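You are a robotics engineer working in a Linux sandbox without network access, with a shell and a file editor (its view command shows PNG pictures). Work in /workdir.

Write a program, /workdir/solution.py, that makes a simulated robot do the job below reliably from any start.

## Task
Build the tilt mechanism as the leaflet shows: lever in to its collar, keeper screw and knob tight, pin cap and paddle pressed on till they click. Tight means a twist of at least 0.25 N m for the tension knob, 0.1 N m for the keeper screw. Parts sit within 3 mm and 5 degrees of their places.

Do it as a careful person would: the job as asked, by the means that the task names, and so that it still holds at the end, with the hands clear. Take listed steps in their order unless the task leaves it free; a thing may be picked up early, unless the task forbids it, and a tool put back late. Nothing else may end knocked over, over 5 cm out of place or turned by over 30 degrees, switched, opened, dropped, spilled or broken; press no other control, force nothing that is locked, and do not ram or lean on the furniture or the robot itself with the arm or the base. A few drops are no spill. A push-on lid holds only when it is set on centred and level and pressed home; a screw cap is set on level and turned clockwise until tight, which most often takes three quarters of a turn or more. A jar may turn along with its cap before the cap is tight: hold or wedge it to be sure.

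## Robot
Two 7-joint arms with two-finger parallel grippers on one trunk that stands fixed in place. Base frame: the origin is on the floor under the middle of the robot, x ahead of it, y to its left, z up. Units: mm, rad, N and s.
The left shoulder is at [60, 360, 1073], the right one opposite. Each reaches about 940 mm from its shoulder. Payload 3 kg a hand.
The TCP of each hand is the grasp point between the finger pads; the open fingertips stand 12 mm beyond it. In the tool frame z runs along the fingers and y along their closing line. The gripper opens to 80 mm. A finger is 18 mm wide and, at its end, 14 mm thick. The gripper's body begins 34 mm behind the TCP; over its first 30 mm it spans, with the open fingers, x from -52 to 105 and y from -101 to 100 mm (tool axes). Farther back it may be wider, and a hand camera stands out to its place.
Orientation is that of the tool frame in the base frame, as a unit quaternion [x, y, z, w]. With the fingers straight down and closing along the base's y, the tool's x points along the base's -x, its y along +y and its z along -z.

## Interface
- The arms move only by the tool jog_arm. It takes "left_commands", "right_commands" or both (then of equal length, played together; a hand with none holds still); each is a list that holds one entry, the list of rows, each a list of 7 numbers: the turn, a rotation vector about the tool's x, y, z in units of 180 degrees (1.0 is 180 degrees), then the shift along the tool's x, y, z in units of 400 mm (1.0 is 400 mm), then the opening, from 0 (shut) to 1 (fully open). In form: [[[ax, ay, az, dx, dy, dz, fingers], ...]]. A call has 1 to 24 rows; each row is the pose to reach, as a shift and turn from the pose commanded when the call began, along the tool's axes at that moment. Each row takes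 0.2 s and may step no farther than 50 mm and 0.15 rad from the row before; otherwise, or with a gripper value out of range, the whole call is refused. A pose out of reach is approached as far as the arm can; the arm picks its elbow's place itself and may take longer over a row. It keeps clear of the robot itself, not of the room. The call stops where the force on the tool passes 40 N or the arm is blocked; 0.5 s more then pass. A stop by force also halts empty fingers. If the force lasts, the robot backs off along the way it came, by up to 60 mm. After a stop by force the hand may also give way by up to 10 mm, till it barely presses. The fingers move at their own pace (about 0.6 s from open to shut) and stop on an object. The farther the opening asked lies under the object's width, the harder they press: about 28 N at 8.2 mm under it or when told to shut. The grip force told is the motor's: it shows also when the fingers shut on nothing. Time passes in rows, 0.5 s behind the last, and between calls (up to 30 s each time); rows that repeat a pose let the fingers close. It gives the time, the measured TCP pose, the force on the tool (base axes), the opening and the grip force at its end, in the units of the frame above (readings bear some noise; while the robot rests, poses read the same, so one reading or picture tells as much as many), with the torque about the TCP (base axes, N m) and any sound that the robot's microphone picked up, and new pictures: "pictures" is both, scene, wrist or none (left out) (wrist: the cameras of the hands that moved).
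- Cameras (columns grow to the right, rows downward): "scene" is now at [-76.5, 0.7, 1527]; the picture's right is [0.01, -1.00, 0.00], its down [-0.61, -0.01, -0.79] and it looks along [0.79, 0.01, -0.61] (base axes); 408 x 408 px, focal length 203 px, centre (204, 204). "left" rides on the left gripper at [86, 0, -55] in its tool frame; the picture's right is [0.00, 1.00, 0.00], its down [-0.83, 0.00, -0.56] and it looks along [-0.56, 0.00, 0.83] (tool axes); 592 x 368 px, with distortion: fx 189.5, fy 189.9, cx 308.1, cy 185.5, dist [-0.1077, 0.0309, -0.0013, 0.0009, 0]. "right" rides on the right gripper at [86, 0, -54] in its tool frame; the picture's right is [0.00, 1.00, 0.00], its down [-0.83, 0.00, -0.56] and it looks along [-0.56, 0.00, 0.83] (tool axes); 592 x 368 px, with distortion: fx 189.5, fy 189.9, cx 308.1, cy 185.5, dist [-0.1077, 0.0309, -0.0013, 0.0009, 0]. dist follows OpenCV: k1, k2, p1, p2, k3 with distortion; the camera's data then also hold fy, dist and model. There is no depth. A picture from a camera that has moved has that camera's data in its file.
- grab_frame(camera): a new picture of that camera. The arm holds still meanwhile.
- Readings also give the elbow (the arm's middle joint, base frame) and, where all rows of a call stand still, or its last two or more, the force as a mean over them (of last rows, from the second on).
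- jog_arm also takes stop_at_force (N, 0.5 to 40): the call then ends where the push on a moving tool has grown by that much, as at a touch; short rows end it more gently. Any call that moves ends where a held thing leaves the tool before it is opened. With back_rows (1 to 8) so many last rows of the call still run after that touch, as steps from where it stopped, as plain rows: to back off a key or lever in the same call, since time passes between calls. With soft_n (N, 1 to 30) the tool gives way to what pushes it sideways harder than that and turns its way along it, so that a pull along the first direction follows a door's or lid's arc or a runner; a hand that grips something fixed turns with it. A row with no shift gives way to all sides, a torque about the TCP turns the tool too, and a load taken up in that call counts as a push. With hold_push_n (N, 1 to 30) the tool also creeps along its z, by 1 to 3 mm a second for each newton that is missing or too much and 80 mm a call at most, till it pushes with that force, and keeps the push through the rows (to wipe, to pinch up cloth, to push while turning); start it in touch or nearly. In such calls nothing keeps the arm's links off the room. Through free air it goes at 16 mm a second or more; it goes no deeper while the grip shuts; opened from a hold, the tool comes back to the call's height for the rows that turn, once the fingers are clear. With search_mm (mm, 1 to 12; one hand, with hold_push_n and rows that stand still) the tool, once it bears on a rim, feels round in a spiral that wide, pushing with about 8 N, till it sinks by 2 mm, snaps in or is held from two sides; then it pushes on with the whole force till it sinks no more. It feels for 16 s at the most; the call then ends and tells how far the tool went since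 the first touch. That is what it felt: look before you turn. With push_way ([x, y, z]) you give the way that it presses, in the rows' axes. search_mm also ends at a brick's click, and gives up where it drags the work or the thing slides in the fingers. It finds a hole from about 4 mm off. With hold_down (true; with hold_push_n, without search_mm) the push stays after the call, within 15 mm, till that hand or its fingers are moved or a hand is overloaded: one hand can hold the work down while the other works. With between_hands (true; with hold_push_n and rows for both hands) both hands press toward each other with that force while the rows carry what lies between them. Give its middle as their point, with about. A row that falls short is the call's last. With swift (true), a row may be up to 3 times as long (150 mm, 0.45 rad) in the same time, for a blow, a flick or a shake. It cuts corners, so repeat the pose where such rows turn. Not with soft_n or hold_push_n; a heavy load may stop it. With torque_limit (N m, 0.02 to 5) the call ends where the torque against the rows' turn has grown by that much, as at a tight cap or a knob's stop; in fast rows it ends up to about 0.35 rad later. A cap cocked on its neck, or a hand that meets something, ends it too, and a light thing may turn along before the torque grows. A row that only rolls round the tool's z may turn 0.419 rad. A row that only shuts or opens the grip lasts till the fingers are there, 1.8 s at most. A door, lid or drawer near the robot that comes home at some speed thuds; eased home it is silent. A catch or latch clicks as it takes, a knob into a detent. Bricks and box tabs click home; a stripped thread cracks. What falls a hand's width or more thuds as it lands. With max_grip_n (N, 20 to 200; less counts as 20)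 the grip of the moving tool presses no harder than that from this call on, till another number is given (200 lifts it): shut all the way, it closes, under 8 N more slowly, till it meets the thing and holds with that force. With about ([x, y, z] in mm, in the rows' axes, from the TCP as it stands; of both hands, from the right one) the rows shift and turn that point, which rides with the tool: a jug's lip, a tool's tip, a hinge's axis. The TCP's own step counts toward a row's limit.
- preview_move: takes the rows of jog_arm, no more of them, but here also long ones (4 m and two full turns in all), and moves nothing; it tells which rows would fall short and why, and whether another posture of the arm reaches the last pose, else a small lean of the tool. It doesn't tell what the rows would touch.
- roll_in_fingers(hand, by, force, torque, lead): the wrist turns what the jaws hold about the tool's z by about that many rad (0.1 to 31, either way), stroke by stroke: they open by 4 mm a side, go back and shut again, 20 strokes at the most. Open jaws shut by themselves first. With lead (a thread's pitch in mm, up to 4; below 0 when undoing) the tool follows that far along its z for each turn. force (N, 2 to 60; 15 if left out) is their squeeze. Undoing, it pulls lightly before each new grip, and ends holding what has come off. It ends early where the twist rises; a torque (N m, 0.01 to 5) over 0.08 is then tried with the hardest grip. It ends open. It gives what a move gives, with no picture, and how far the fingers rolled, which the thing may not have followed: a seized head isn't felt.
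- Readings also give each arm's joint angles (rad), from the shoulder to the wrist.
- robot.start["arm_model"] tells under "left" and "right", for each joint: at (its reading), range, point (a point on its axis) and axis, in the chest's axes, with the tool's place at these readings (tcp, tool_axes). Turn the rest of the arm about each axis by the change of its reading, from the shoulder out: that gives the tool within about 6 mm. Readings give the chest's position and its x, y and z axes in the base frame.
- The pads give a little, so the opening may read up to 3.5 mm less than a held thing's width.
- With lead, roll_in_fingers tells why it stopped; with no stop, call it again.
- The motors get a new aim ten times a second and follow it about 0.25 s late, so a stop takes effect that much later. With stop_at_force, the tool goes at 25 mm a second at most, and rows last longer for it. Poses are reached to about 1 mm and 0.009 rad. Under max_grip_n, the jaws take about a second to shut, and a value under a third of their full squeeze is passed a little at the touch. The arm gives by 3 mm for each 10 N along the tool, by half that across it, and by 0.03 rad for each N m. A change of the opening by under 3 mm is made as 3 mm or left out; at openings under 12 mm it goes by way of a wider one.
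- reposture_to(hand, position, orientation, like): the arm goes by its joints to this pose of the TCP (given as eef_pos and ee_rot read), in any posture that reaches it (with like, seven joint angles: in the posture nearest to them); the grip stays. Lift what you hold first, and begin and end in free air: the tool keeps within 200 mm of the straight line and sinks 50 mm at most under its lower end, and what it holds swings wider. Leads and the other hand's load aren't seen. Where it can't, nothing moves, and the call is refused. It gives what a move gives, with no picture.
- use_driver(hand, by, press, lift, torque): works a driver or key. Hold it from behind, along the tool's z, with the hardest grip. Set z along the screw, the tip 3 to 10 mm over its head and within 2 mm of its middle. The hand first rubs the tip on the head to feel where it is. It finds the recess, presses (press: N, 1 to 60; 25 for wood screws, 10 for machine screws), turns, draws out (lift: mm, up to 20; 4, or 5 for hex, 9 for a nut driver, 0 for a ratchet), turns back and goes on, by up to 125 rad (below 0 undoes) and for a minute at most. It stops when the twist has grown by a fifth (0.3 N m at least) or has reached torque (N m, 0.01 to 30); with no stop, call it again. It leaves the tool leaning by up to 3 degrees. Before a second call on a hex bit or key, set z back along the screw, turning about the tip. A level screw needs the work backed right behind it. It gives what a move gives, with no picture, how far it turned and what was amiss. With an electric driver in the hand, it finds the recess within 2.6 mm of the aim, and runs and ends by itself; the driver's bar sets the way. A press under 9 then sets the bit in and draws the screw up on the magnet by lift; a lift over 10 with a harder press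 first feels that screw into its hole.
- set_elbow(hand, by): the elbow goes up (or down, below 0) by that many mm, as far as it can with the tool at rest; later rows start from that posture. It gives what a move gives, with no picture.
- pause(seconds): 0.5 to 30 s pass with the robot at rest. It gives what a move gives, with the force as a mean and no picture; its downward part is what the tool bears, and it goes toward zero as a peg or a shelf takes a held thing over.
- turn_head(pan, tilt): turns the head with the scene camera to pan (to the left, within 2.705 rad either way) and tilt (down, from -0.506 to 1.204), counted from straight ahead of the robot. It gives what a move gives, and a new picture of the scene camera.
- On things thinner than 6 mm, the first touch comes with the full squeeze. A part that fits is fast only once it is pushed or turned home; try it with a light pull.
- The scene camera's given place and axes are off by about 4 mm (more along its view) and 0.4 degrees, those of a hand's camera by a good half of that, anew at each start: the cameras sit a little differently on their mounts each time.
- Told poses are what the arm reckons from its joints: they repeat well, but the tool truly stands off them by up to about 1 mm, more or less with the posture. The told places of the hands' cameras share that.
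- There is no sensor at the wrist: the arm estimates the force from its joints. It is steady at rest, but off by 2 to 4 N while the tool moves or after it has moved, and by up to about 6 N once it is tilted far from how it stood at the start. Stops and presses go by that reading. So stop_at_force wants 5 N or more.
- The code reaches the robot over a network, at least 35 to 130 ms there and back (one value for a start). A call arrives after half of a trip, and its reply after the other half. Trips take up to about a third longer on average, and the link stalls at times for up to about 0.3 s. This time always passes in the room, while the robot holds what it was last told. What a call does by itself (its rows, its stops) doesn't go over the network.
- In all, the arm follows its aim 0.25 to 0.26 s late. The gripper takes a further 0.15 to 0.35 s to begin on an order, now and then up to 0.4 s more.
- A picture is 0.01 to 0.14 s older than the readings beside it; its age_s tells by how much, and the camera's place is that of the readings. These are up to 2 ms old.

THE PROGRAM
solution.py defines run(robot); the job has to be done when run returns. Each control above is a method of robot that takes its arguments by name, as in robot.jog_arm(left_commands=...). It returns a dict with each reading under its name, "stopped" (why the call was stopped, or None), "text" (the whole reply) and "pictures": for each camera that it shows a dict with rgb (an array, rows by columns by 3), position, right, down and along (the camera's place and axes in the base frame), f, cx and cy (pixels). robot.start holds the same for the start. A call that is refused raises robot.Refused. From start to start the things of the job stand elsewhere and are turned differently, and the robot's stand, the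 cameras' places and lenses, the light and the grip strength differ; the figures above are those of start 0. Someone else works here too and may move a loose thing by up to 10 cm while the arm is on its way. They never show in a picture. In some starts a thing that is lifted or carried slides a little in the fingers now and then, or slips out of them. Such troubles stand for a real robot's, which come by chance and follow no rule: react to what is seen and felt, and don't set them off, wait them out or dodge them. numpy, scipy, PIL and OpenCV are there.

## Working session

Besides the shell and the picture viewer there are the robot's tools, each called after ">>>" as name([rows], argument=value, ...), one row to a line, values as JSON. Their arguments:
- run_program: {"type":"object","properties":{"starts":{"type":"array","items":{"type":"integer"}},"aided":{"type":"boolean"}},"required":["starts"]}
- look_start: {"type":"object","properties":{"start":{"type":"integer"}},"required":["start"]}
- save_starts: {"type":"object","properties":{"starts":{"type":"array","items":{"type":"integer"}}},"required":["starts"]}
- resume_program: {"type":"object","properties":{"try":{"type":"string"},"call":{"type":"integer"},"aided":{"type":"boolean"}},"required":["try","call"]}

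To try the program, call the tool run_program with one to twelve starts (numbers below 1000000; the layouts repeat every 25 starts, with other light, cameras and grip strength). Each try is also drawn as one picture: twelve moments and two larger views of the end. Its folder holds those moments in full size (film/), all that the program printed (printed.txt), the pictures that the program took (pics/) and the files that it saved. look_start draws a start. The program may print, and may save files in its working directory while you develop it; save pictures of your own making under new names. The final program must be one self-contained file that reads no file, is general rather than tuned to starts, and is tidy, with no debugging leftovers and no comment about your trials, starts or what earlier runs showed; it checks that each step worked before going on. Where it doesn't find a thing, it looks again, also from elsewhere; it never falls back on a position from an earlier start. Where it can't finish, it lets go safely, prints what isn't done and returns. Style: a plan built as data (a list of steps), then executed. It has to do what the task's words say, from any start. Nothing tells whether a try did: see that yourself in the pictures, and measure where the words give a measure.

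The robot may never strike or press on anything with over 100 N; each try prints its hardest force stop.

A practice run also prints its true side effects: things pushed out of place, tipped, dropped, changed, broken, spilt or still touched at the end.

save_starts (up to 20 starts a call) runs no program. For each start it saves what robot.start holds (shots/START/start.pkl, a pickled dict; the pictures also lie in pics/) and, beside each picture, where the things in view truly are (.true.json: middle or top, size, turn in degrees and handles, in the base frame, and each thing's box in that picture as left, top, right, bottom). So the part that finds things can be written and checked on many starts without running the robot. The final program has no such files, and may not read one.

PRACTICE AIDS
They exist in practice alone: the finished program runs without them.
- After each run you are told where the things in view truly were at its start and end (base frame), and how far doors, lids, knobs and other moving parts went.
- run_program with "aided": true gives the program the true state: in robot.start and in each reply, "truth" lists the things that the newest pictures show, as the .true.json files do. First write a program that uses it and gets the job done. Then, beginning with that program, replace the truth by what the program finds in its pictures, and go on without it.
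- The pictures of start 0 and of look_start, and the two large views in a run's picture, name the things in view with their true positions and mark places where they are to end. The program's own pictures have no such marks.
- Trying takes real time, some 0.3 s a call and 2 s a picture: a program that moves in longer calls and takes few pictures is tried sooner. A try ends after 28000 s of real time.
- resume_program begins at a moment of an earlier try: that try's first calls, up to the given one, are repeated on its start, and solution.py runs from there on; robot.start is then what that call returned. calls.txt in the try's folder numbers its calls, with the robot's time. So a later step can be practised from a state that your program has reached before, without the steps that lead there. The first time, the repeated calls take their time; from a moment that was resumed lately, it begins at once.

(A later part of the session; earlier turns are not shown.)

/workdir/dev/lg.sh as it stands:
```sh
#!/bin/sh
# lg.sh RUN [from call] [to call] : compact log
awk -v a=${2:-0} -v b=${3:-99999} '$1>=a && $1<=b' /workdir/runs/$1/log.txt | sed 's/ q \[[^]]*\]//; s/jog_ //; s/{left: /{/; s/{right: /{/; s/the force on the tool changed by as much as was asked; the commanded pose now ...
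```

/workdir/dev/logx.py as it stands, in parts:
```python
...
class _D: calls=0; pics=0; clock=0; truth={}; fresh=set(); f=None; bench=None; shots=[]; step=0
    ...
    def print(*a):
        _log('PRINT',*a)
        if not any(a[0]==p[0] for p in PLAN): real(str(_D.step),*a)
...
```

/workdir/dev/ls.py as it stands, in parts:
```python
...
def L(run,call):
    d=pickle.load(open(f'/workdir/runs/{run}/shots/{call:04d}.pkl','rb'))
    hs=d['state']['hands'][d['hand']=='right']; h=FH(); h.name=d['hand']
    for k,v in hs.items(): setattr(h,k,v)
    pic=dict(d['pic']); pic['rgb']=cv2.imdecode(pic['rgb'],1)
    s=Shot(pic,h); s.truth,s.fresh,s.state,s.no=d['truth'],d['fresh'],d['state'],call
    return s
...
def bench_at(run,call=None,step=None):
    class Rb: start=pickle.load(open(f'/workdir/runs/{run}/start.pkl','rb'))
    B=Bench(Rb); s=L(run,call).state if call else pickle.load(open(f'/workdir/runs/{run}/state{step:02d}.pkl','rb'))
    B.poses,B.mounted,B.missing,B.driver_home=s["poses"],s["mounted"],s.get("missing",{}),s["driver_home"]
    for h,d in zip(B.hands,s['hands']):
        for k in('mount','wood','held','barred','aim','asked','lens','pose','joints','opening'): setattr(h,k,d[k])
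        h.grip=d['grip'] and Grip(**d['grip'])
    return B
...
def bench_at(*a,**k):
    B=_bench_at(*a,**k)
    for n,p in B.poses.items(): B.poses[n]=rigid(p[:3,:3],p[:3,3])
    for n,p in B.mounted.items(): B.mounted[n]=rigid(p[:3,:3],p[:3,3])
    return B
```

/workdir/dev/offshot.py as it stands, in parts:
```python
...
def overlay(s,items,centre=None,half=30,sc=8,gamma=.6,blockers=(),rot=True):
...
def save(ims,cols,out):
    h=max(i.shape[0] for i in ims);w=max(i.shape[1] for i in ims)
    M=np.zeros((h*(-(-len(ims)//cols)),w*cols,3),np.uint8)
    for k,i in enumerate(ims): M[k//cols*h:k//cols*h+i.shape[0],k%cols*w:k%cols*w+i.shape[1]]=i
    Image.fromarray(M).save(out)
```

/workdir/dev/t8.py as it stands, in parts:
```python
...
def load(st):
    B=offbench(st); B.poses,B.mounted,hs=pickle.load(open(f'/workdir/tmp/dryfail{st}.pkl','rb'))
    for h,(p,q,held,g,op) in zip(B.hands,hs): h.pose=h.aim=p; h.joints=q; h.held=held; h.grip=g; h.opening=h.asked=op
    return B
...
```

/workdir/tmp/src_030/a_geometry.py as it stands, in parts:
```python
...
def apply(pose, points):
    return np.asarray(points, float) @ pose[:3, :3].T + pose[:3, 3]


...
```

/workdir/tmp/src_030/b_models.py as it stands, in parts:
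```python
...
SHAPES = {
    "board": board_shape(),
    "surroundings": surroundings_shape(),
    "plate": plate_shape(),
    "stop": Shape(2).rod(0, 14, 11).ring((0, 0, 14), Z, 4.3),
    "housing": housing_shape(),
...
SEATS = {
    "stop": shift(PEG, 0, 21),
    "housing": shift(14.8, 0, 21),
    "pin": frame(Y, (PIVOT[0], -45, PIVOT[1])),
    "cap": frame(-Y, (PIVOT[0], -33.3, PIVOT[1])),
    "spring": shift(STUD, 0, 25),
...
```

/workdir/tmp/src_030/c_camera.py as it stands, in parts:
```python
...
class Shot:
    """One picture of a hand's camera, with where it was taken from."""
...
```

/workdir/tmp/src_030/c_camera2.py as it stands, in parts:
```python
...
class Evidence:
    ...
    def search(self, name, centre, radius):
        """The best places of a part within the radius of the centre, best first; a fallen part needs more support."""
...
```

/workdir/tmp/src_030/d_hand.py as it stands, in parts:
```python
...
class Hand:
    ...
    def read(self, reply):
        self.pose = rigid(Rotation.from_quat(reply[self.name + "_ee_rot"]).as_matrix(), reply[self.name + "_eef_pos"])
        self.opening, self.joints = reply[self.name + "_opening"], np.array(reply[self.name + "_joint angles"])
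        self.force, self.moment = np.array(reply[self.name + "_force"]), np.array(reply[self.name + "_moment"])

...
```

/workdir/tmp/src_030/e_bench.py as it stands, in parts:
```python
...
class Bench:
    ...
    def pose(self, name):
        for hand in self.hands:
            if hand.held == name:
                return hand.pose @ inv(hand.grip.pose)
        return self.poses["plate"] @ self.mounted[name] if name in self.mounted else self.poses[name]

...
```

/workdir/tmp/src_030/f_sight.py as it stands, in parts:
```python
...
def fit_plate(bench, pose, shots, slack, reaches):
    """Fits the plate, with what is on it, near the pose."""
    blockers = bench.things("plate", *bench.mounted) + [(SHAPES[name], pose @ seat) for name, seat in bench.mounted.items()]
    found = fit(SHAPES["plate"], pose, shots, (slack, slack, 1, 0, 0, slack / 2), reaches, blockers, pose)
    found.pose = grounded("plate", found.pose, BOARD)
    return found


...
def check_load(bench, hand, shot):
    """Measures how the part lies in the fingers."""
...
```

```bash
cd /workdir; cat dev/offshot.py | head -60; cat dev/base.py
```

```text
"""load saved pictures as Shots: exec after off.py"""
from PIL import Image, ImageDraw
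class FakeHand:
    shapes={}
    shape=Hand.shape
def loadshot(path,mount=None,opening=80):
    path=path.replace('.png','').replace('.json','')
    d=json.load(open(path+'.json')); d['rgb']=np.array(Image.open(path+'.png').convert('RGB'))
    h=FakeHand(); h.mount=np.zeros(6) if mount is None else mount; h.opening=opening
    c=shift(d['position']); c[:3,:3]=Rotation.from_matrix(np.column_stack([d['right'],d['down'],d['along']])).as_matrix()
    lens=shift(86,0,-54.5); lens[:3,:3]=Rotation.from_matrix(np.array([[0,1,0],[-.829,0,-.559],[-.559,0,.829]]).T).as_matrix()
    h.pose=c@inv(lens)
    return Shot(d,h)
def overlay(s,items,centre=None,half=30,sc=8,gamma=.6,blockers=(),rot=True):
    if centre is None: x0=y0=0; H,W=s.rgb.shape[:2]
    else:
        c=s.project(np.array([centre],float))[0]; x0,y0=int(c[0])-half,int(c[1])-half; H=W=2*half
    M=np.array([[sc,0,-(x0-.5)*sc-.5],[0,sc,-(y0-.5)*sc-.5]],float)
    im=cv2.warpAffine((255*(s.rgb/255)**gamma).astype(np.uint8),M,(int(W*sc),int(H*sc)),flags=cv2.INTER_CUBIC)
    for k,(sh,p) in enumerate(items):
        _,px,_=s.outline(sh,p,blockers)
        for q in px@M[:,:2].T+M[:,2]: cv2.circle(im,(int(round(q[0])),int(round(q[1]))),1 if sc>3 else 0,[(0,255,0),(255,0,255),(0,255,255),(255,255,0)][k%4],-1)
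    return im[::-1,::-1].copy() if rot else im
def save(ims,cols,out):
    h=max(i.shape[0] for i in ims);w=max(i.shape[1] for i in ims)
    M=np.zeros((h*(-(-len(ims)//cols)),w*cols,3),np.uint8)
    for k,i in enumerate(ims): M[k//cols*h:k//cols*h+i.shape[0],k%cols*w:k%cols*w+i.shape[1]]=i
    Image.fromarray(M).save(out)
"""offline helpers: exec(open('dev/base.py').read())"""
import glob,json,pickle,os,re,time,sys
exec(''.join(open(f).read() for f in sorted(glob.glob('/workdir/src/*.py'))))
np.set_printoptions(precision=1,suppress=True,linewidth=170)
NAMES={'mechanism plate':'plate','rubber stop':'stop','rocker housing':'housing','pivot pin':'pin','tension spring':'spring','spring sleeve':'sleeve','spring washer':'washer','height lever':'lever','lever keeper':'keeper','short gas lift':'gas lift','pin cap':'cap','tension knob':'knob','height paddle':'paddle','cross screwdriver':'screwdriver','keeper screw':'screw'}
def offtruth(st):
    t={}
    for f in glob.glob(f'/workdir/shots/{st}/pics/*.true.json'):
        for x in json.load(open(f))['things']: t[NAMES.get(x['name'],x['name'])]=x
    for f in glob.glob(f'/workdir/runs/026_start{st}/survey.pkl'):
        for d in pickle.load(open(f,'rb')):
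            for x in d['truth'] or []: t[NAMES.get(x['name'],x['name'])]=x
    return t
def world(st,seed=0):
    t=offtruth(st); rng=np.random.default_rng(st+100*seed)
    board=shift(t['pin']['centre'][0]+134,t['pin']['centre'][1]-321,749)
    W={'board':board,'surroundings':board}
    for n,x in t.items():
        if n not in PARTS: continue
        c=np.array(x['centre'],float); fl=shift(c[0],c[1],float(floor(board,c)))
        if PARTS[n].cradle is not None: W[n]=board@PARTS[n].cradle
        elif n in('plate','housing'): W[n]=fl@turn(Z,x['yaw']+90)
        elif n=='keeper': W[n]=fl@turn(Z,x['yaw']-90)
        elif n=='paddle': W[n]=fl@turn(Z,x['yaw']-180)@resting(n,*LYING)
        elif n=='screw': W[n]=fl@turn(Z,rng.uniform(0,360))@resting(n,*(INVERTED if x['tilt']>150 else (14,0)))
        elif x['tilt']>5:
            out=unit([beyond(board,c+a)-beyond(board,c) for a in np.eye(3)])
            W[n]=shift(c)@turn(np.cross(Z,out),x['tilt'])@shift(-SHAPES[n].middle)
        else: W[n]=fl
    W['screwdriver']=board@shift(76,-250,0)@turn(Z,90)@resting('screwdriver',2.3,0)
    W.setdefault('screw',board@shift(38,-440,0)@turn(Z,rng.uniform(0,360))@resting("screw",14,0))
    W.setdefault('washer',board@PARTS['washer'].cradle)
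    return W
def sethand(h,p):
    h.pose=h.aim=p; h.joints=h.arm.strain([p])[1][0]
def offbench(st,on=(),seed=0):
    class Rb: start=pickle.load(open(f'/workdir/shots/{st}/start.pkl','rb'))
    B=Bench(Rb); B.poses=world(st,seed)
    if on: B.poses['plate']=B.board@WORK
    for n in on:
        if n!='plate': del B.poses[n]; B.mounted[n]=SEATS[n]
    for h in B.hands: sethand(h,parked(h))
    return B
def why(B,h,tool,op,*but):
    c,q=h.arm.strain([tool]); sh=h.shape(op)
    print('strain',c,q.round(2).tolist(),'wrist',h.arm.links(q)[0][-1],'floor %.1f'%B.headroom(sh,tool),
          {n:round(g,1) for n in [*B.poses,*B.mounted] if n not in but and (g:=gap(sh,tool,apply(B.pose(n),SHAPES[n].cloud)))<15})
```

```bash
cd /workdir; export OMP_NUM_THREADS=1; cat > dev/k1.py <<'E'
exec(open('/workdir/dev/ls.py').read())
ims=[]
for run,c in (('030_start1',396),('030_start10',531),('030_start10',533),('030_start2',341),('030_start7',414),('030_start0',348)):
    s=L(run,c); P=s.state['poses']['plate']
    im=overlay(s,[(SHAPES['keeper'],P@SEATS['keeper'])],apply(P@SEATS['keeper'],SHAPES['keeper'].middle),half=48,sc=4.5,gamma=.5)
    ims.append(im)
save(ims,3,'/workdir/tmp/v.png')
E
python3 dev/k1.py
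```

```text
(no output)
```

View /workdir/tmp/v.png

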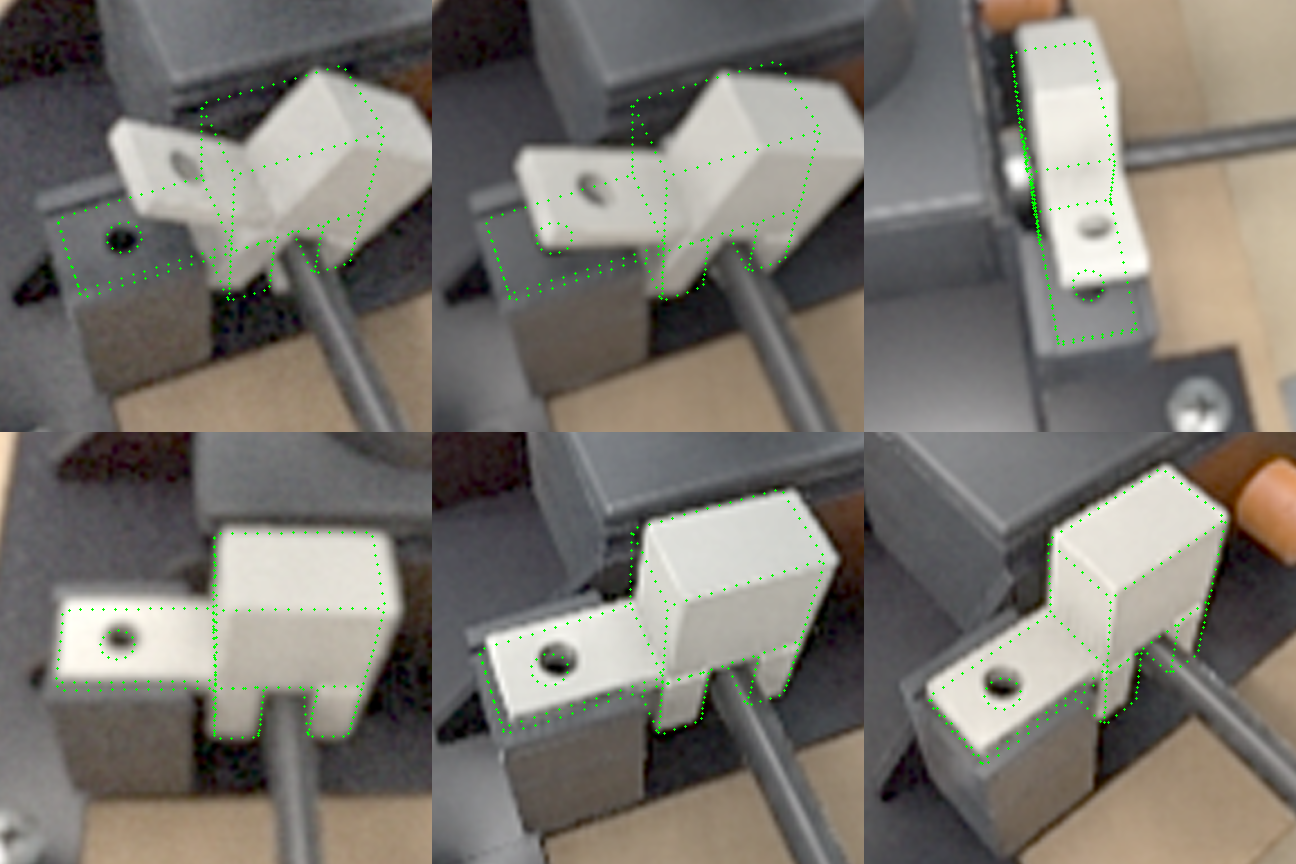

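```bash
cd /workdir; cat > /tmp/ins.py <<'E'
import re,glob,sys,numpy as np,collections
run=sys.argv[1]
out=collections.defaultdict(list)
for d in sorted(glob.glob(f'/workdir/runs/{run}_start*'),key=lambda p:int(p.split('start')[1])):
    s=d.split('start')[1]; n=0
    for l in open(d+'/log.txt'):
        if 'insert>insert>feel' in l: n+=1
        m=re.search(r'INSERTED (.*?) (True|False) in seat frame (\[.*?\])',l)
        if m: out[m[1]].append('%s:%d%s'%(s,n-1,'' if m[2]=='True' else 'F')); n=0
for k,v in out.items(): print(k,' '.join(v))
E
python3 /tmp/ins.py 030; for s in 3 5 6; do echo "== $s"; W=260 sh dev/lg.sh 030_start$s | awk '/STEP 13/{f=1} /STEP 14/{f=0} f' | grep -E "insert>|check_load|fit_plate|INSERTED|SEAT|check_seat" | grep -v LOOK | cut -c1-170 | tail -n +2 | head -16; done
```

```text
stop 0:2 1:2 2:2 3:2 4:2 5:2 6:2 7:2 8:2 9:2 10:2 11:2
housing 0:2 1:2 2:2 3:2 4:2 5:2 6:2 7:2 8:2 9:2 10:2 11:2
pin 0:2 1:2 2:2 3:2 4:2 5:2 6:2 7:2 8:2 9:2 10:2 11:2
cap 0:1 1:1 2:1 3:1 4:3 5:1 6:1 7:1 8:1 9:1 10:1 11:1
spring 0:2 1:2 2:2 3:2 5:7 6:2 7:2 8:2 9:2 10:7 11:2
sleeve 0:2 1:2 2:2 3:2 5:2 6:2 7:2 8:2 9:2 10:2 11:3
washer 0:1 1:1 2:1 3:1 5:1 6:1 7:1 8:1 9:1 10:1 11:1
knob 0:1 1:1 2:1 3:1 5:1 6:1 7:1 8:1 9:1 10:1 11:1
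lever 0:3 1:2 2:2 3:2 5:2 6:2 7:2 8:2 9:2 10:3 11:2
keeper 0:1 1:1 2:1 3:1 5:1 6:1 7:2 8:1 9:1 10:11F 10:1 11:1
screw 0:2 1:11F 1:1 2:1 3:3 5:1 6:2 7:1 8:1 9:2 10:11F 10:5 11:3
paddle 0:1 7:4 9:1 10:1 11:1
gas lift 0:1 7:1 9:1 10:1 11:1
== 3
 372 890.9 FIT fit_plate plate shots [372] sup 0.47 n 347 moved [-1.0,1.3,-0.4] turned [0,0,0.2] err[-0.8,2.1,-0.4] dyaw -0.1 tilt 0
373 891.8 r {1,saf: 6} p [603.8,30,833.9] z [0.97,0.06,-0.23] F [0.3,2.4,1.1] op 9.4 insert>insert>feel
374 893.5 r {7,saf: 6} p [603.8,30.4,828.6] z [0.97,0.06,-0.23] F [0.2,2.3,3.2] op 9.4 STOP:row 6: TOUCH insert>insert>feel
 375 894.3 r {1} p [603.7,30.3,830.5] z [0.97,0.06,-0.23] F [-0.1,1.3,1.1] op 9.4 mount>insert>insert
376 896.2 r {7,saf: 9} p [603.8,30.7,828.7] z [0.97,0.06,-0.23] F [0.4,2.6,3.8] op 9.4 STOP:row 6: TOUCH insert>insert>feel
 377 897.0 r {1} p [603.6,30.6,830.1] z [0.97,0.06,-0.23] F [0.8,2.3,2.0] op 9.4 mount>insert>insert
378 899.0 r {7,saf: 9} p [604.5,29.7,824.0] z [0.97,0.07,-0.23] F [-0.2,0,6.8] op 9.4 insert>insert>feel
 378 899.0 INSERTED screw True in seat frame [1.1,-0.4,6.9]
 384 913.8 FIT fit_plate plate shots [384] sup 0.47 n 561 moved [0.5,-1.1,-0.4] turned [0,0,-0.2] err[-0.3,1.0,-0.3] dyaw -0.2 tilt 0
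 384 913.8 FIT check_seat screw shots [384] sup 0.24 n 43 moved [0.2,-0.7,-0.2] turned [0,0,-0.0] err[30.2,-2.7,36.7] tilt 75
 384 913.8 SEAT screw True true-in-plate [-105.8,-48.1,25.0] want [-75.3,-45.5,54.3]
== 5
 437 1007.8 FIT check_load screw shots [437] sup 0.35 n 34 moved [0.1,0,0.2] turned [0,0,-0.0] err[-0.3,-1.1,-0.3] tilt 1
 437 1007.8 FIT fit_plate plate shots [437] sup 0.67 n 344 moved [-0.9,-0.9,-0.8] turned [0,0,0.1] err[-0.4,-0.6,-0.8] dyaw 0.5 tilt 0
438 1008.7 r {1,saf: 6} p [606.9,14.7,832.8] z [0.97,0.08,-0.24] F [2.1,-1.5,-0.3] op 9.8 insert>insert>feel
439 1010.8 r {7,saf: 6} p [607.2,16.0,823.1] z [0.97,0.07,-0.24] F [2.5,-1.0,-0.1] op 9.8 STOP:row 7: TOUCH insert>insert>feel
 439 1010.8 INSERTED screw True in seat frame [-0.2,1.2,6.9]
 445 1024.1 FIT fit_plate plate shots [445] sup 0.62 n 544 moved [0.6,1.0,0.4] turned [0,0,-0.1] err[0.2,0.4,0.5] dyaw 0.4 tilt 0
 445 1024.1 FIT check_seat screw shots [445] sup 0.55 n 45 moved [0.5,0.9,0.7] turned [-0.1,0.1,-0.0] err[0.3,1.4,1.5] tilt 0
 445 1024.1 SEAT screw True true-in-plate [-74.6,-46.1,61.0] want [-75.3,-45.5,54.3]
== 6
 412 985.5 FIT check_load screw shots [412] sup 0.44 n 34 moved [-0.5,0,-0.5] turned [-0.1,0.9,0.0] err[0.6,1.0,1.6] tilt 1
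 412 985.5 FIT fit_plate plate shots [412] sup 0.44 n 351 moved [-0.8,0.4,-0.5] turned [0,0,0.0] err[-0.2,1.1,-0.5] dyaw 0.6 tilt 0
413 986.5 r {1,saf: 6} p [602.1,73.9,834.2] z [0.97,0.09,-0.23] F [-0.8,-2.3,-0.5] op 9.6 insert>insert>feel
414 987.9 r {7,saf: 6} p [601.9,74.1,831.5] z [0.97,0.1,-0.23] F [-0.9,-2.8,1.7] op 9.6 STOP:row 4: TOUCH insert>insert>feel
 415 988.7 r {1} p [602.0,74.3,834.2] z [0.97,0.1,-0.23] F [-0.7,-2.5,0.9] op 9.6 mount>insert>insert
416 991.3 r {9,saf: 9} p [602.7,73.3,825.2] z [0.97,0.1,-0.23] F [-2.5,-2.6,2.3] op 9.6 STOP:row 9: TOUCH insert>insert>feel
 416 991.3 INSERTED screw True in seat frame [0.4,-0.6,8.5]
 422 1004.2 FIT fit_plate plate shots [422] sup 0.36 n 512 moved [0.6,-0.6,-0.8] turned [0,0,-0.1] err[0.5,0.5,-0.8] dyaw 0.5 tilt 0
 422 1004.2 FIT check_seat screw shots [422] sup 0.44 n 45 moved [0.4,1.3,0.8] turned [0,0.1,-0.0] err[1.1,1.4,1.6] tilt 0
 422 1004.2 SEAT screw True true-in-plate [-75.2,-45.8,61.0] want [-75.3,-45.5,54.3]
```

```bash
cd /workdir; export OMP_NUM_THREADS=1; cat > dev/k2.py <<'E'
exec(open('/workdir/dev/ls.py').read())
ims=[]
for st in (3,5,6,0,11,9):
    run=f'030_start{st}'
    c=[int(l.split()[0]) for l in open(f'/workdir/runs/{run}/log.txt') if 'check_load screw' in l][0]
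    s=L(run,c); B=bench_at(run,c); h=B.right; h.pose=s.tool
    sh=Shot.__new__(Shot); 
    check_load(B,h,s); f=fit_plate(B,B.poses['plate'],[s],1.5,(4,3,2,1.5)); P=f.pose
    im=overlay(s,[(SHAPES['plate'],P),(SHAPES['screw'],B.pose('screw')),(SHAPES['keeper'],P@SEATS['keeper'])],apply(P@SEATS['screw'],(0,0,14)),half=48,sc=4.5,gamma=.5)
    ims.append(im)
save(ims,3,'/workdir/tmp/v.png')
E
python3 dev/k2.py
```

```text
Traceback (most recent call last):
  File "/workdir/dev/k2.py", line 9, in <module>
    im=overlay(s,[(SHAPES['plate'],P),(SHAPES['screw'],B.pose('screw')),(SHAPES['keeper'],P@SEATS['keeper'])],apply(P@SEATS['screw'],(0,0,14)),half=48,sc=4.5,gamma=.5)
  File "<string>", line 9, in overlay
cv2.error: OpenCV(4.12.0) :-1: error: (-5:Bad argument) in function 'circle'
> Overload resolution failed:
>  - Can't parse 'center'. Sequence item with index 0 has a wrong type
>  - Can't parse 'center'. Sequence item with index 0 has a wrong type
```

View /workdir/tmp/v.png

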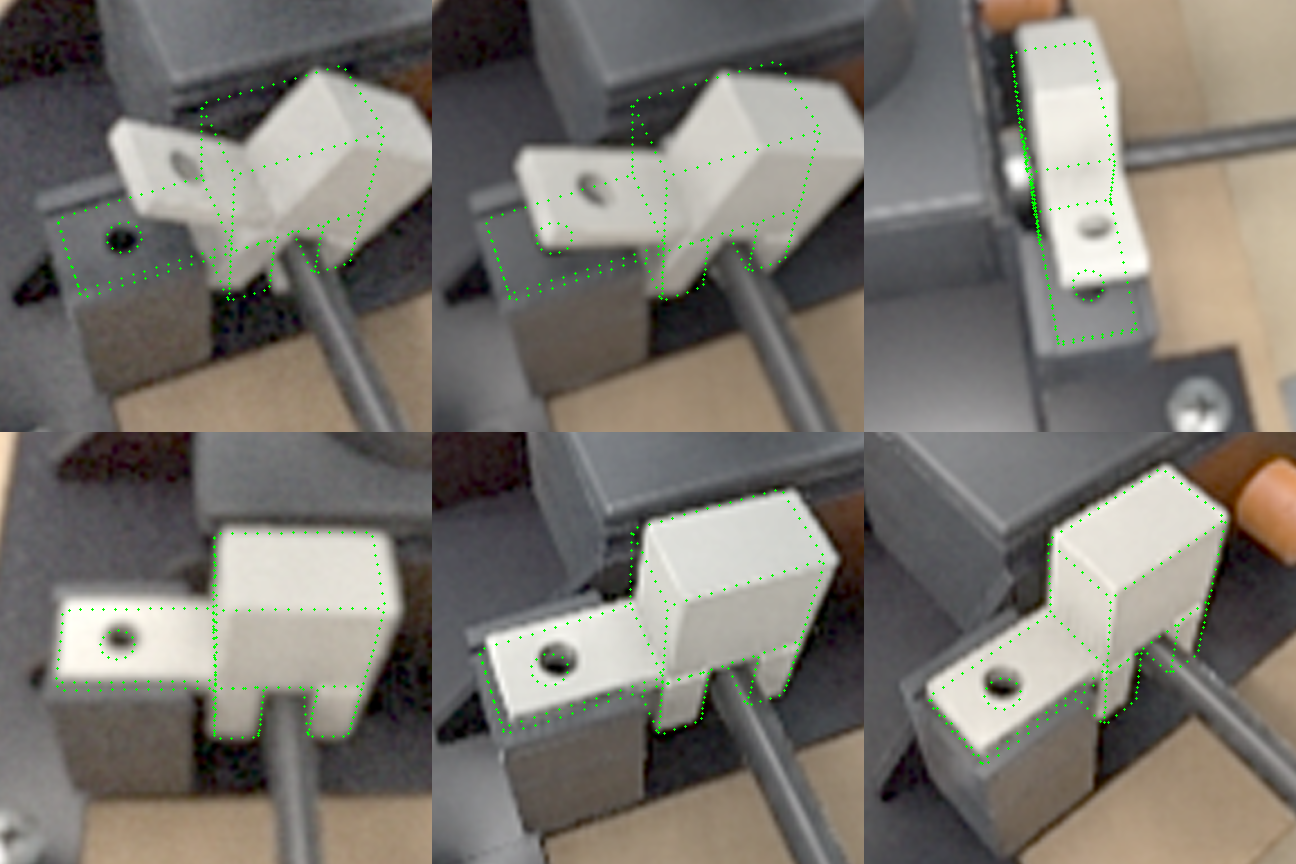

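```bash
cd /workdir; export OMP_NUM_THREADS=1; sed -i 's/for q in px@M\[:,:2\].T+M\[:,2\]: cv2/for q in np.clip(np.nan_to_num(px@M[:,:2].T+M[:,2]),-9999,9999): cv2/' dev/offshot.py; sed -i "s/if 'check_load screw' in l\]\[0\]/if 'check_load screw shots' in l][-1]/" dev/k2.py; python3 dev/k2.py
```

```text
(no output)
```

View /workdir/tmp/v.png

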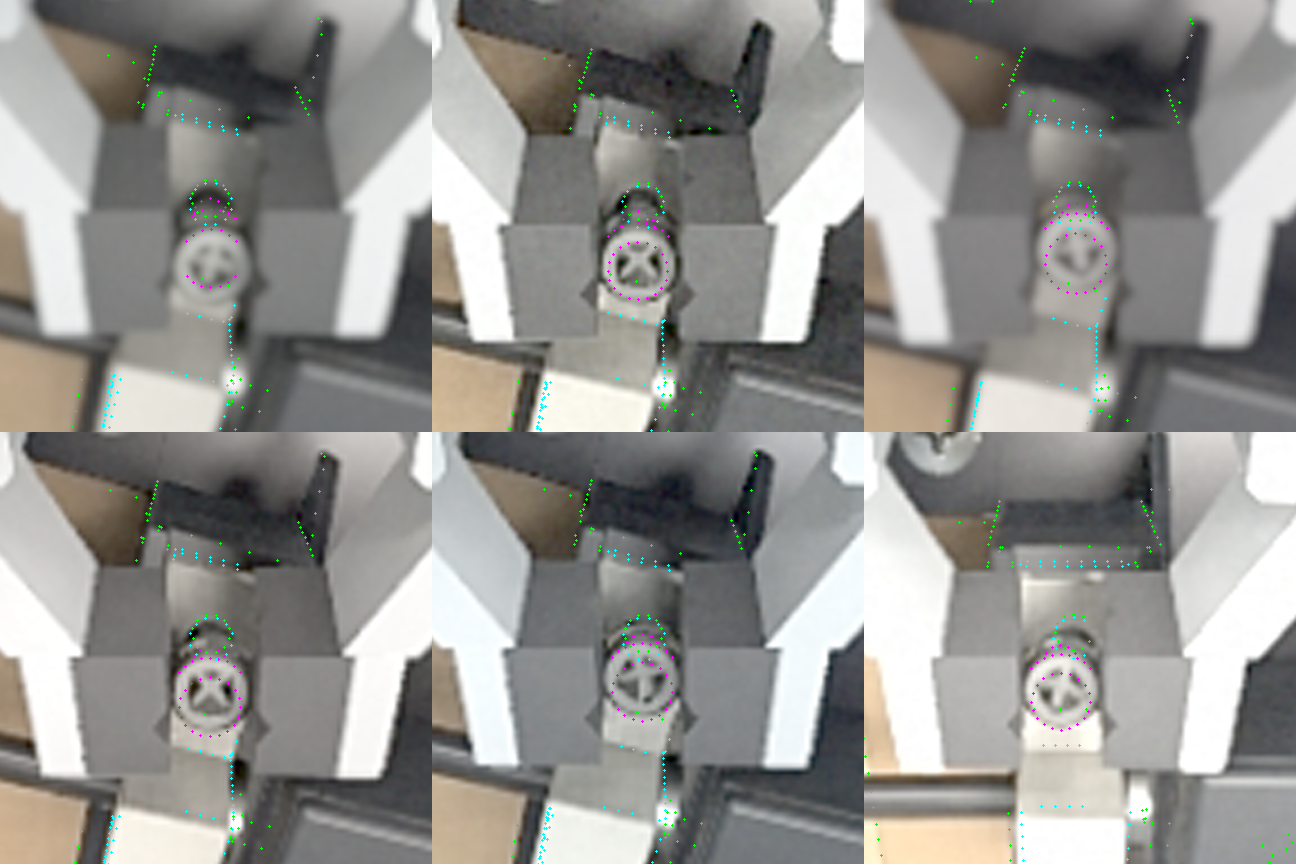

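```bash
cd /workdir; export OMP_NUM_THREADS=1; cat dev/d2.py | head -30; python3 dev/d2.py 2>&1 | cut -c1-200 | head -70
```

```text
exec(open('dev/ls.py').read())
for st in (0,7,11,1,2,5,6,8,9,10):
    run=f'030_start{st}'; lines=open(f'runs/{run}/log.txt').read().splitlines()
    out=[];last=None
    for l in lines:
        if ' LOOK ' in l: c=int(l.split()[0])
        if ' l use_ ' in l:
            if c!=last:
                B=bench_at(run,c); h=B.left; last=c
                out.append('\n    op%.1f tip %s q7 %.1f:'%(h.opening,inv(h.grip.pose)[:3,3],h.joints[6]))
            out.append(re.search(r'turned: ([\d.]+)',l)[1]+' '+(re.search(r'STOP:the (bit has \w+|twist)',l) or ['',''])[1]+',')
    print(st,'grip',pickle.load(open(f'runs/{run}/start.pkl','rb')).get('left_grasp_force'),''.join(out))
0 grip 0.0 
    op29.0 tip [ -1.5   5.2 176.4] q7 0.0:17.61 ,16.022 ,3.159 twist,
7 grip 0.1 
    op29.1 tip [ -1.    4.5 176.1] q7 0.0:10.873 ,11.676 ,11.275 ,5.114 twist,
11 grip 0.0 
    op28.9 tip [ -2.3   3.8 175.9] q7 0.0:16.371 ,15.9 ,5.725 twist,
1 grip 0.0 
    op30.6 tip [ -2.5   5.  177.3] q7 -0.0:6.685 ,15.935 ,12.758 bit has found,
2 grip 0.0 
    op30.7 tip [ -3.    6.  178.1] q7 0.0:3.683 bit has found,
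    op29.0 tip [-10.   -1.5 177.5] q7 0.0:2.129 bit has left,
    op29.0 tip [-15.2   1.5 177.4] q7 0.0:0.89 bit has left,
    op29.0 tip [-15.8   2.5 177.4] q7 0.0:0.785 bit has left,
    op29.0 tip [-15.8   2.5 177.4] q7 0.0:0.838 bit has left,
5 grip 0.1 
    op29.1 tip [ -3.5   9.3 179.3] q7 0.0:4.032 ,0.0 bit has found,
    op28.8 tip [  5.5   2.2 178.9] q7 0.1:3.159 bit has left,
    op28.8 tip [-14.2   0.2 178.3] q7 0.1:0.611 bit has left,
    op29.1 tip [-18.5   2.8 179. ] q7 0.1:0.611 bit has left,
    op29.1 tip [-20.2   5.  178.9] q7 0.1:5.271 bit has found,
6 grip 0.1 
    op30.7 tip [ -2.2   2.8 180.5] q7 0.1:4.381 bit has found,
    op29.3 tip [  5.2  -1.7 180.1] q7 0.1:0.785 bit has left,
    op29.0 tip [-15.8  -0.2 179.1] q7 0.1:0.611 bit has left,
    op29.0 tip [-15.7   4.5 180. ] q7 0.1:0.611 bit has left,
    op29.0 tip [-12.8   6.2 180. ] q7 0.1:0.628 bit has left,
8 grip 0.1 
    op30.4 tip [  0.    8.  180.1] q7 0.0:2.112 bit has found,
    op29.0 tip [ -1.8  -1.2 179.2] q7 0.0:0.593 bit has left,
    op29.0 tip [ -3.5  -1.2 179.4] q7 0.0:0.593 bit has left,
    op29.0 tip [ -4.2  -1.  179.5] q7 0.0:0.611 bit has left,
    op29.0 tip [ -4.5  -1.  179.3] q7 0.0:0.593 bit has left,
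9 grip 0.0 
    op30.8 tip [ -1.7   8.  175.6] q7 0.1:4.032 ,0.0 bit has found,
    op29.1 tip [ -2.2   3.  175.6] q7 0.1:10.367 ,13.928 ,9.111 twist,
10 grip 0.0 
    op28.9 tip [ -5.5   5.8 179.8] q7 0.0:7.208 bit has found,
    op28.9 tip [ -4.2   2.2 181.6] q7 0.0:11.938 ,14.8 ,5.707 twist,
```

```bash
cd /workdir; W=330 sh dev/lg.sh 030_start8 418 466 | grep -vE "LOOK|travel>follow" | sed 's/{hand: left,by: 60,press: 10,lift: 4,torque: 0.3}//' | cut -c1-215
```

```text
418 977.6 l {3} p [621.3,15.0,1028.0] z [0,-0.8,-0.6] F [1.7,-1.4,-0.6] op 30.7 take_driver>hand_over>fingers
419 979.2 r {3} p [620.8,-14.3,1013.1] z [0,0.8,-0.59] F [0.2,-2.1,-1.1] op 46.2 hand_over>let_go>fingers
420 981.8 r {9,saf: 12} p [620.2,-50.7,1039.6] z [0,0.81,-0.59] F [-1.0,-2.0,-1.1] op 46.2 hand_over>let_go>feel
 421 983.1 r {4} p [619.9,-91.2,1069.4] z [0,0.8,-0.59] F [-0.6,-1.6,0.1] op 46.2 drive_screw>take_driver>hand_over
424 995.7 l {24,saf: 5} p [729.5,330,929.1] z [0,-0.01,-1.0] F [0.9,-1.7,0.0] op 30.4 STOP:row 15: TOUCH take_driver>sight_tip>feel
 425 998.1 l {5} p [728.9,328.8,973.7] z [0,-0.01,-1.0] F [-0.8,-1.2,-0.7] op 30.4 drive_screw>take_driver>sight_tip
 428 1003.0 l {1} p [604.3,115.9,1023.8] z [0,0,-1.0] F [0.3,-0.9,0.2] op 30.4 drive_screw
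 429 1003.0 FIT fit_plate plate shots [429] sup 0.58 n 609 moved [-0.8,-0.2,-1.7] turned [0,0,-0.3] err[-0.4,0.3,-1.6] dyaw 0.2 tilt 0
 430 1004.9 l {6,saf: 6} p [603.2,117.4,1008.4] z [0,0,-1.0] F [0.7,-1.3,0.2] op 30.4 drive_screw>feel
 431 1004.9 FIT fit_plate plate shots [431] sup 0.59 n 581 moved [0.1,-0.1,-1.4] turned [0,0,-0.0] err[-0.2,0.1,-1.3] dyaw 0.2 tilt 0
 432 1006.0 l {2,saf: 6} p [603.2,117.4,1004.3] z [0,0,-1.0] F [-0.3,-0.8,-0.3] op 30.4 drive_screw>feel
 433 1074.7 l use_  p [599.3,120.4,986.2] z [0.01,0.03,-1.0] F [-0.6,-0.9,2.4] op 29.0 STOP:the bit has found no recess ['turned: 2.112','stopped: the bit has found no recess'] drive_screw>work
 434 1076.2 l {10,saf: 5} p [599.6,120.5,986.3] z [0,0.02,-1.0] F [0.2,-0.5,2.6] op 29.0 STOP:row 4: TOUCH drive_screw>feel
 435 1078.3 l {8,saf: 15} p [599.6,121.1,1015.7] z [0,0.02,-1.0] F [1.0,-2.1,-1.3] op 29.0 drive_screw>feel
 435 1078.3 TROUBLE the keeper screw is not down and tight (the bit has found no recess) drive_screw
 435 1078.3 PRINT trouble: the keeper screw is not down and tight (the bit has found no recess)
438 1090.8 l {24,saf: 5} p [729.7,329.7,928.2] z [-0.01,-0.05,-1.0] F [-0.4,-2.2,0.4] op 29.0 STOP:row 16: TOUCH take_driver>sight_tip>feel
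 439 1092.4 l {5} p [728.9,329.4,973.4] z [0,-0.04,-1.0] F [0.3,-1.2,-1.5] op 29.0 drive_screw>take_driver>sight_tip
 443 1098.5 l {1} p [605.4,126.4,1014.9] z [0,0,-1.0] F [-0.8,-1.4,-0.5] op 29.0 drive_screw
 444 1098.5 FIT fit_plate plate shots [444] sup 0.56 n 532 moved [-0.2,-0.1,-1.4] turned [0,0,0.0] err[-0.4,0.1,-1.3] dyaw 0.2 tilt 0
 445 1100.2 l {5,saf: 6} p [605.0,125.1,1000.5] z [0,0,-1.0] F [-0.7,-0.6,0.4] op 29.0 drive_screw>feel
 446 1100.2 FIT fit_plate plate shots [446] sup 0.55 n 541 moved [-0.3,-0.1,-1.6] turned [0,0,-0.1] err[-0.7,0,-1.5] dyaw 0.1 tilt 0
 447 1101.4 l {2,saf: 6} p [603.9,125.6,996.5] z [0,0,-1.0] F [0.1,-1.3,1.9] op 29.0 drive_screw>feel
 448 1120.7 l use_  p [615.7,125.3,992.2] z [-0.03,-0.01,-1.0] F [0.1,-1.5,2.4] op 29.0 STOP:the bit has left its recess ['turned: 0.593','stopped: the bit has left its recess'] drive_screw>work
 449 1122.2 l {10,saf: 5} p [615.9,125.5,992.5] z [-0.03,-0.01,-1.0] F [0.2,-0.1,2.8] op 29.0 STOP:row 5: TOUCH drive_screw>feel
 450 1124.4 l {8,saf: 15} p [616.3,125.7,1022.6] z [-0.03,-0.01,-1.0] F [-0.1,-1.5,-0.3] op 29.0 drive_screw>feel
 450 1124.4 TROUBLE the keeper screw is not down and tight (the bit has left its recess) drive_screw
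 450 1124.4 PRINT trouble: the keeper screw is not down and tight (the bit has left its recess)
454 1136.1 l {24,saf: 5} p [718.7,329.5,928.4] z [-0.01,0.01,-1.0] F [-0.5,-0.9,0.7] op 29.0 STOP:row 15: TOUCH take_driver>sight_tip>feel
 455 1137.7 l {5} p [718.4,329.6,973.3] z [-0.01,0.01,-1.0] F [-0.2,-1.5,-1.0] op 29.0 drive_screw>take_driver>sight_tip
 459 1143.8 l {1} p [605.2,126.9,1019.0] z [-0.01,0,-1.0] F [-0.3,-1.7,-0.7] op 29.0 drive_screw
 460 1143.8 FIT fit_plate plate shots [460] sup 0.54 n 535 moved [0.4,0.1,-1.5] turned [0,0,0.1] err[-0.3,0,-1.4] dyaw 0.2 tilt 0
 461 1145.7 l {6,saf: 6} p [604.7,127.1,1003.0] z [-0.01,0,-1.0] F [0.1,-0.1,-0.8] op 29.0 drive_screw>feel
 462 1145.7 FIT fit_plate plate shots [462] sup 0.59 n 528 moved [-0.5,0,-1.5] turned [0,0,-0.1] err[-0.8,0,-1.4] dyaw 0.1 tilt 0
 463 1146.8 l {2,saf: 6} p [603.8,126.8,999.5] z [0,0,-1.0] F [-1.6,-1.8,-0.1] op 29.0 drive_screw>feel
 464 1161.1 l use_  p [612.5,129.8,992.2] z [-0.02,-0.01,-1.0] F [-0.2,-1.6,3.5] op 29.0 STOP:the bit has left its recess ['turned: 0.593','stopped: the bit has left its recess'] drive_screw>work
 465 1162.7 l {10,saf: 5} p [612.6,129.9,992.5] z [-0.02,-0.01,-1.0] F [-0.5,-0.9,1.6] op 29.0 STOP:row 5: TOUCH drive_screw>feel
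 466 1164.9 l {8,saf: 15} p [612.1,129.8,1022.1] z [-0.02,-0.01,-1.0] F [-0.9,-1.4,-0.6] op 29.0 drive_screw>feel
 466 1164.9 TROUBLE the keeper screw is not down and tight (the bit has left its recess) drive_screw
 466 1164.9 PRINT trouble: the keeper screw is not down and tight (the bit has left its recess)
```

```bash
cd /workdir; for s in 0 1 2 3 5 6 7 8 9 10 11; do awk '/STEP 14/{f=1} /use_/{f=0} f' runs/030_start$s/log.txt | grep -E "pick>fingers|hand_over>fingers|sight_tip *$|take_driver>hand_over>travel>follow" | awk -v s=$s 'BEGIN{printf "%s: ",s} {for(i=1;i<=NF;i++) if($i=="op") printf "%s%s ",$3,$(i+1)} END{print ""}'; done; grep -h "screwdriver" shots/0/pics/*.true.json | head -3; python3 - <<'E'
import json,glob
for s in range(0,12):
    for f in glob.glob(f'/workdir/shots/{s}/pics/*.true.json'):
        t=[x for x in json.load(open(f))['things'] if 'driver' in x['name']]
        if t: print(s,{k:t[0][k] for k in t[0] if k in('size','yaw','tilt','centre')}); break
E
```

```text
0: r32.5 r32.5 l45.8 l29.0 l29.0 
1: r33.0 r33.0 l46.1 l30.8 l30.8 
2: r33.1 r33.1 l46.1 l30.7 l30.7 
3: r32.8 r32.8 l45.7 l28.8 l28.8 
5: r32.2 r32.2 l45.9 l29.1 l29.1 
6: r33.4 r33.4 l45.8 l30.7 l30.7 
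7: r32.5 r32.0 l46.0 l29.1 l29.1 
8: r33.0 r33.0 l45.5 l30.7 l30.4 
9: r32.9 r32.9 l46.0 l31.0 l30.9 
10: r32.8 r32.8 l46.1 l28.9 l28.9 
11: r32.3 r32.3 l45.9 l28.9 l28.9 
1 {'centre': [827.0, -135.0, 764.0], 'size': [204.0, 34.0, 31.0], 'yaw': -91.0, 'tilt': 0}
2 {'centre': [847.0, -149.0, 764.0], 'size': [204.0, 34.0, 31.0], 'yaw': -89.0, 'tilt': 0}
3 {'centre': [832.0, -248.0, 764.0], 'size': [204.0, 34.0, 31.0], 'yaw': -91.0, 'tilt': 0}
4 {'centre': [848.0, -146.0, 764.0], 'size': [204.0, 34.0, 31.0], 'yaw': -89.0, 'tilt': 0}
5 {'centre': [839.0, -259.0, 764.0], 'size': [204.0, 34.0, 31.0], 'yaw': -91.0, 'tilt': 0}
6 {'centre': [835.0, -200.0, 764.0], 'size': [204.0, 34.0, 31.0], 'yaw': -90.0, 'tilt': 0}
7 {'centre': [835.0, -250.0, 764.0], 'size': [204.0, 34.0, 31.0], 'yaw': -90.0, 'tilt': 0}
8 {'centre': [835.0, -150.0, 764.0], 'size': [204.0, 34.0, 31.0], 'yaw': -90.0, 'tilt': 0}
10 {'centre': [835.0, -250.0, 764.0], 'size': [204.0, 34.0, 31.0], 'yaw': -90.0, 'tilt': 0}
11 {'centre': [835.0, -250.0, 764.0], 'size': [204.0, 34.0, 31.0], 'yaw': -90.0, 'tilt': 0}
```

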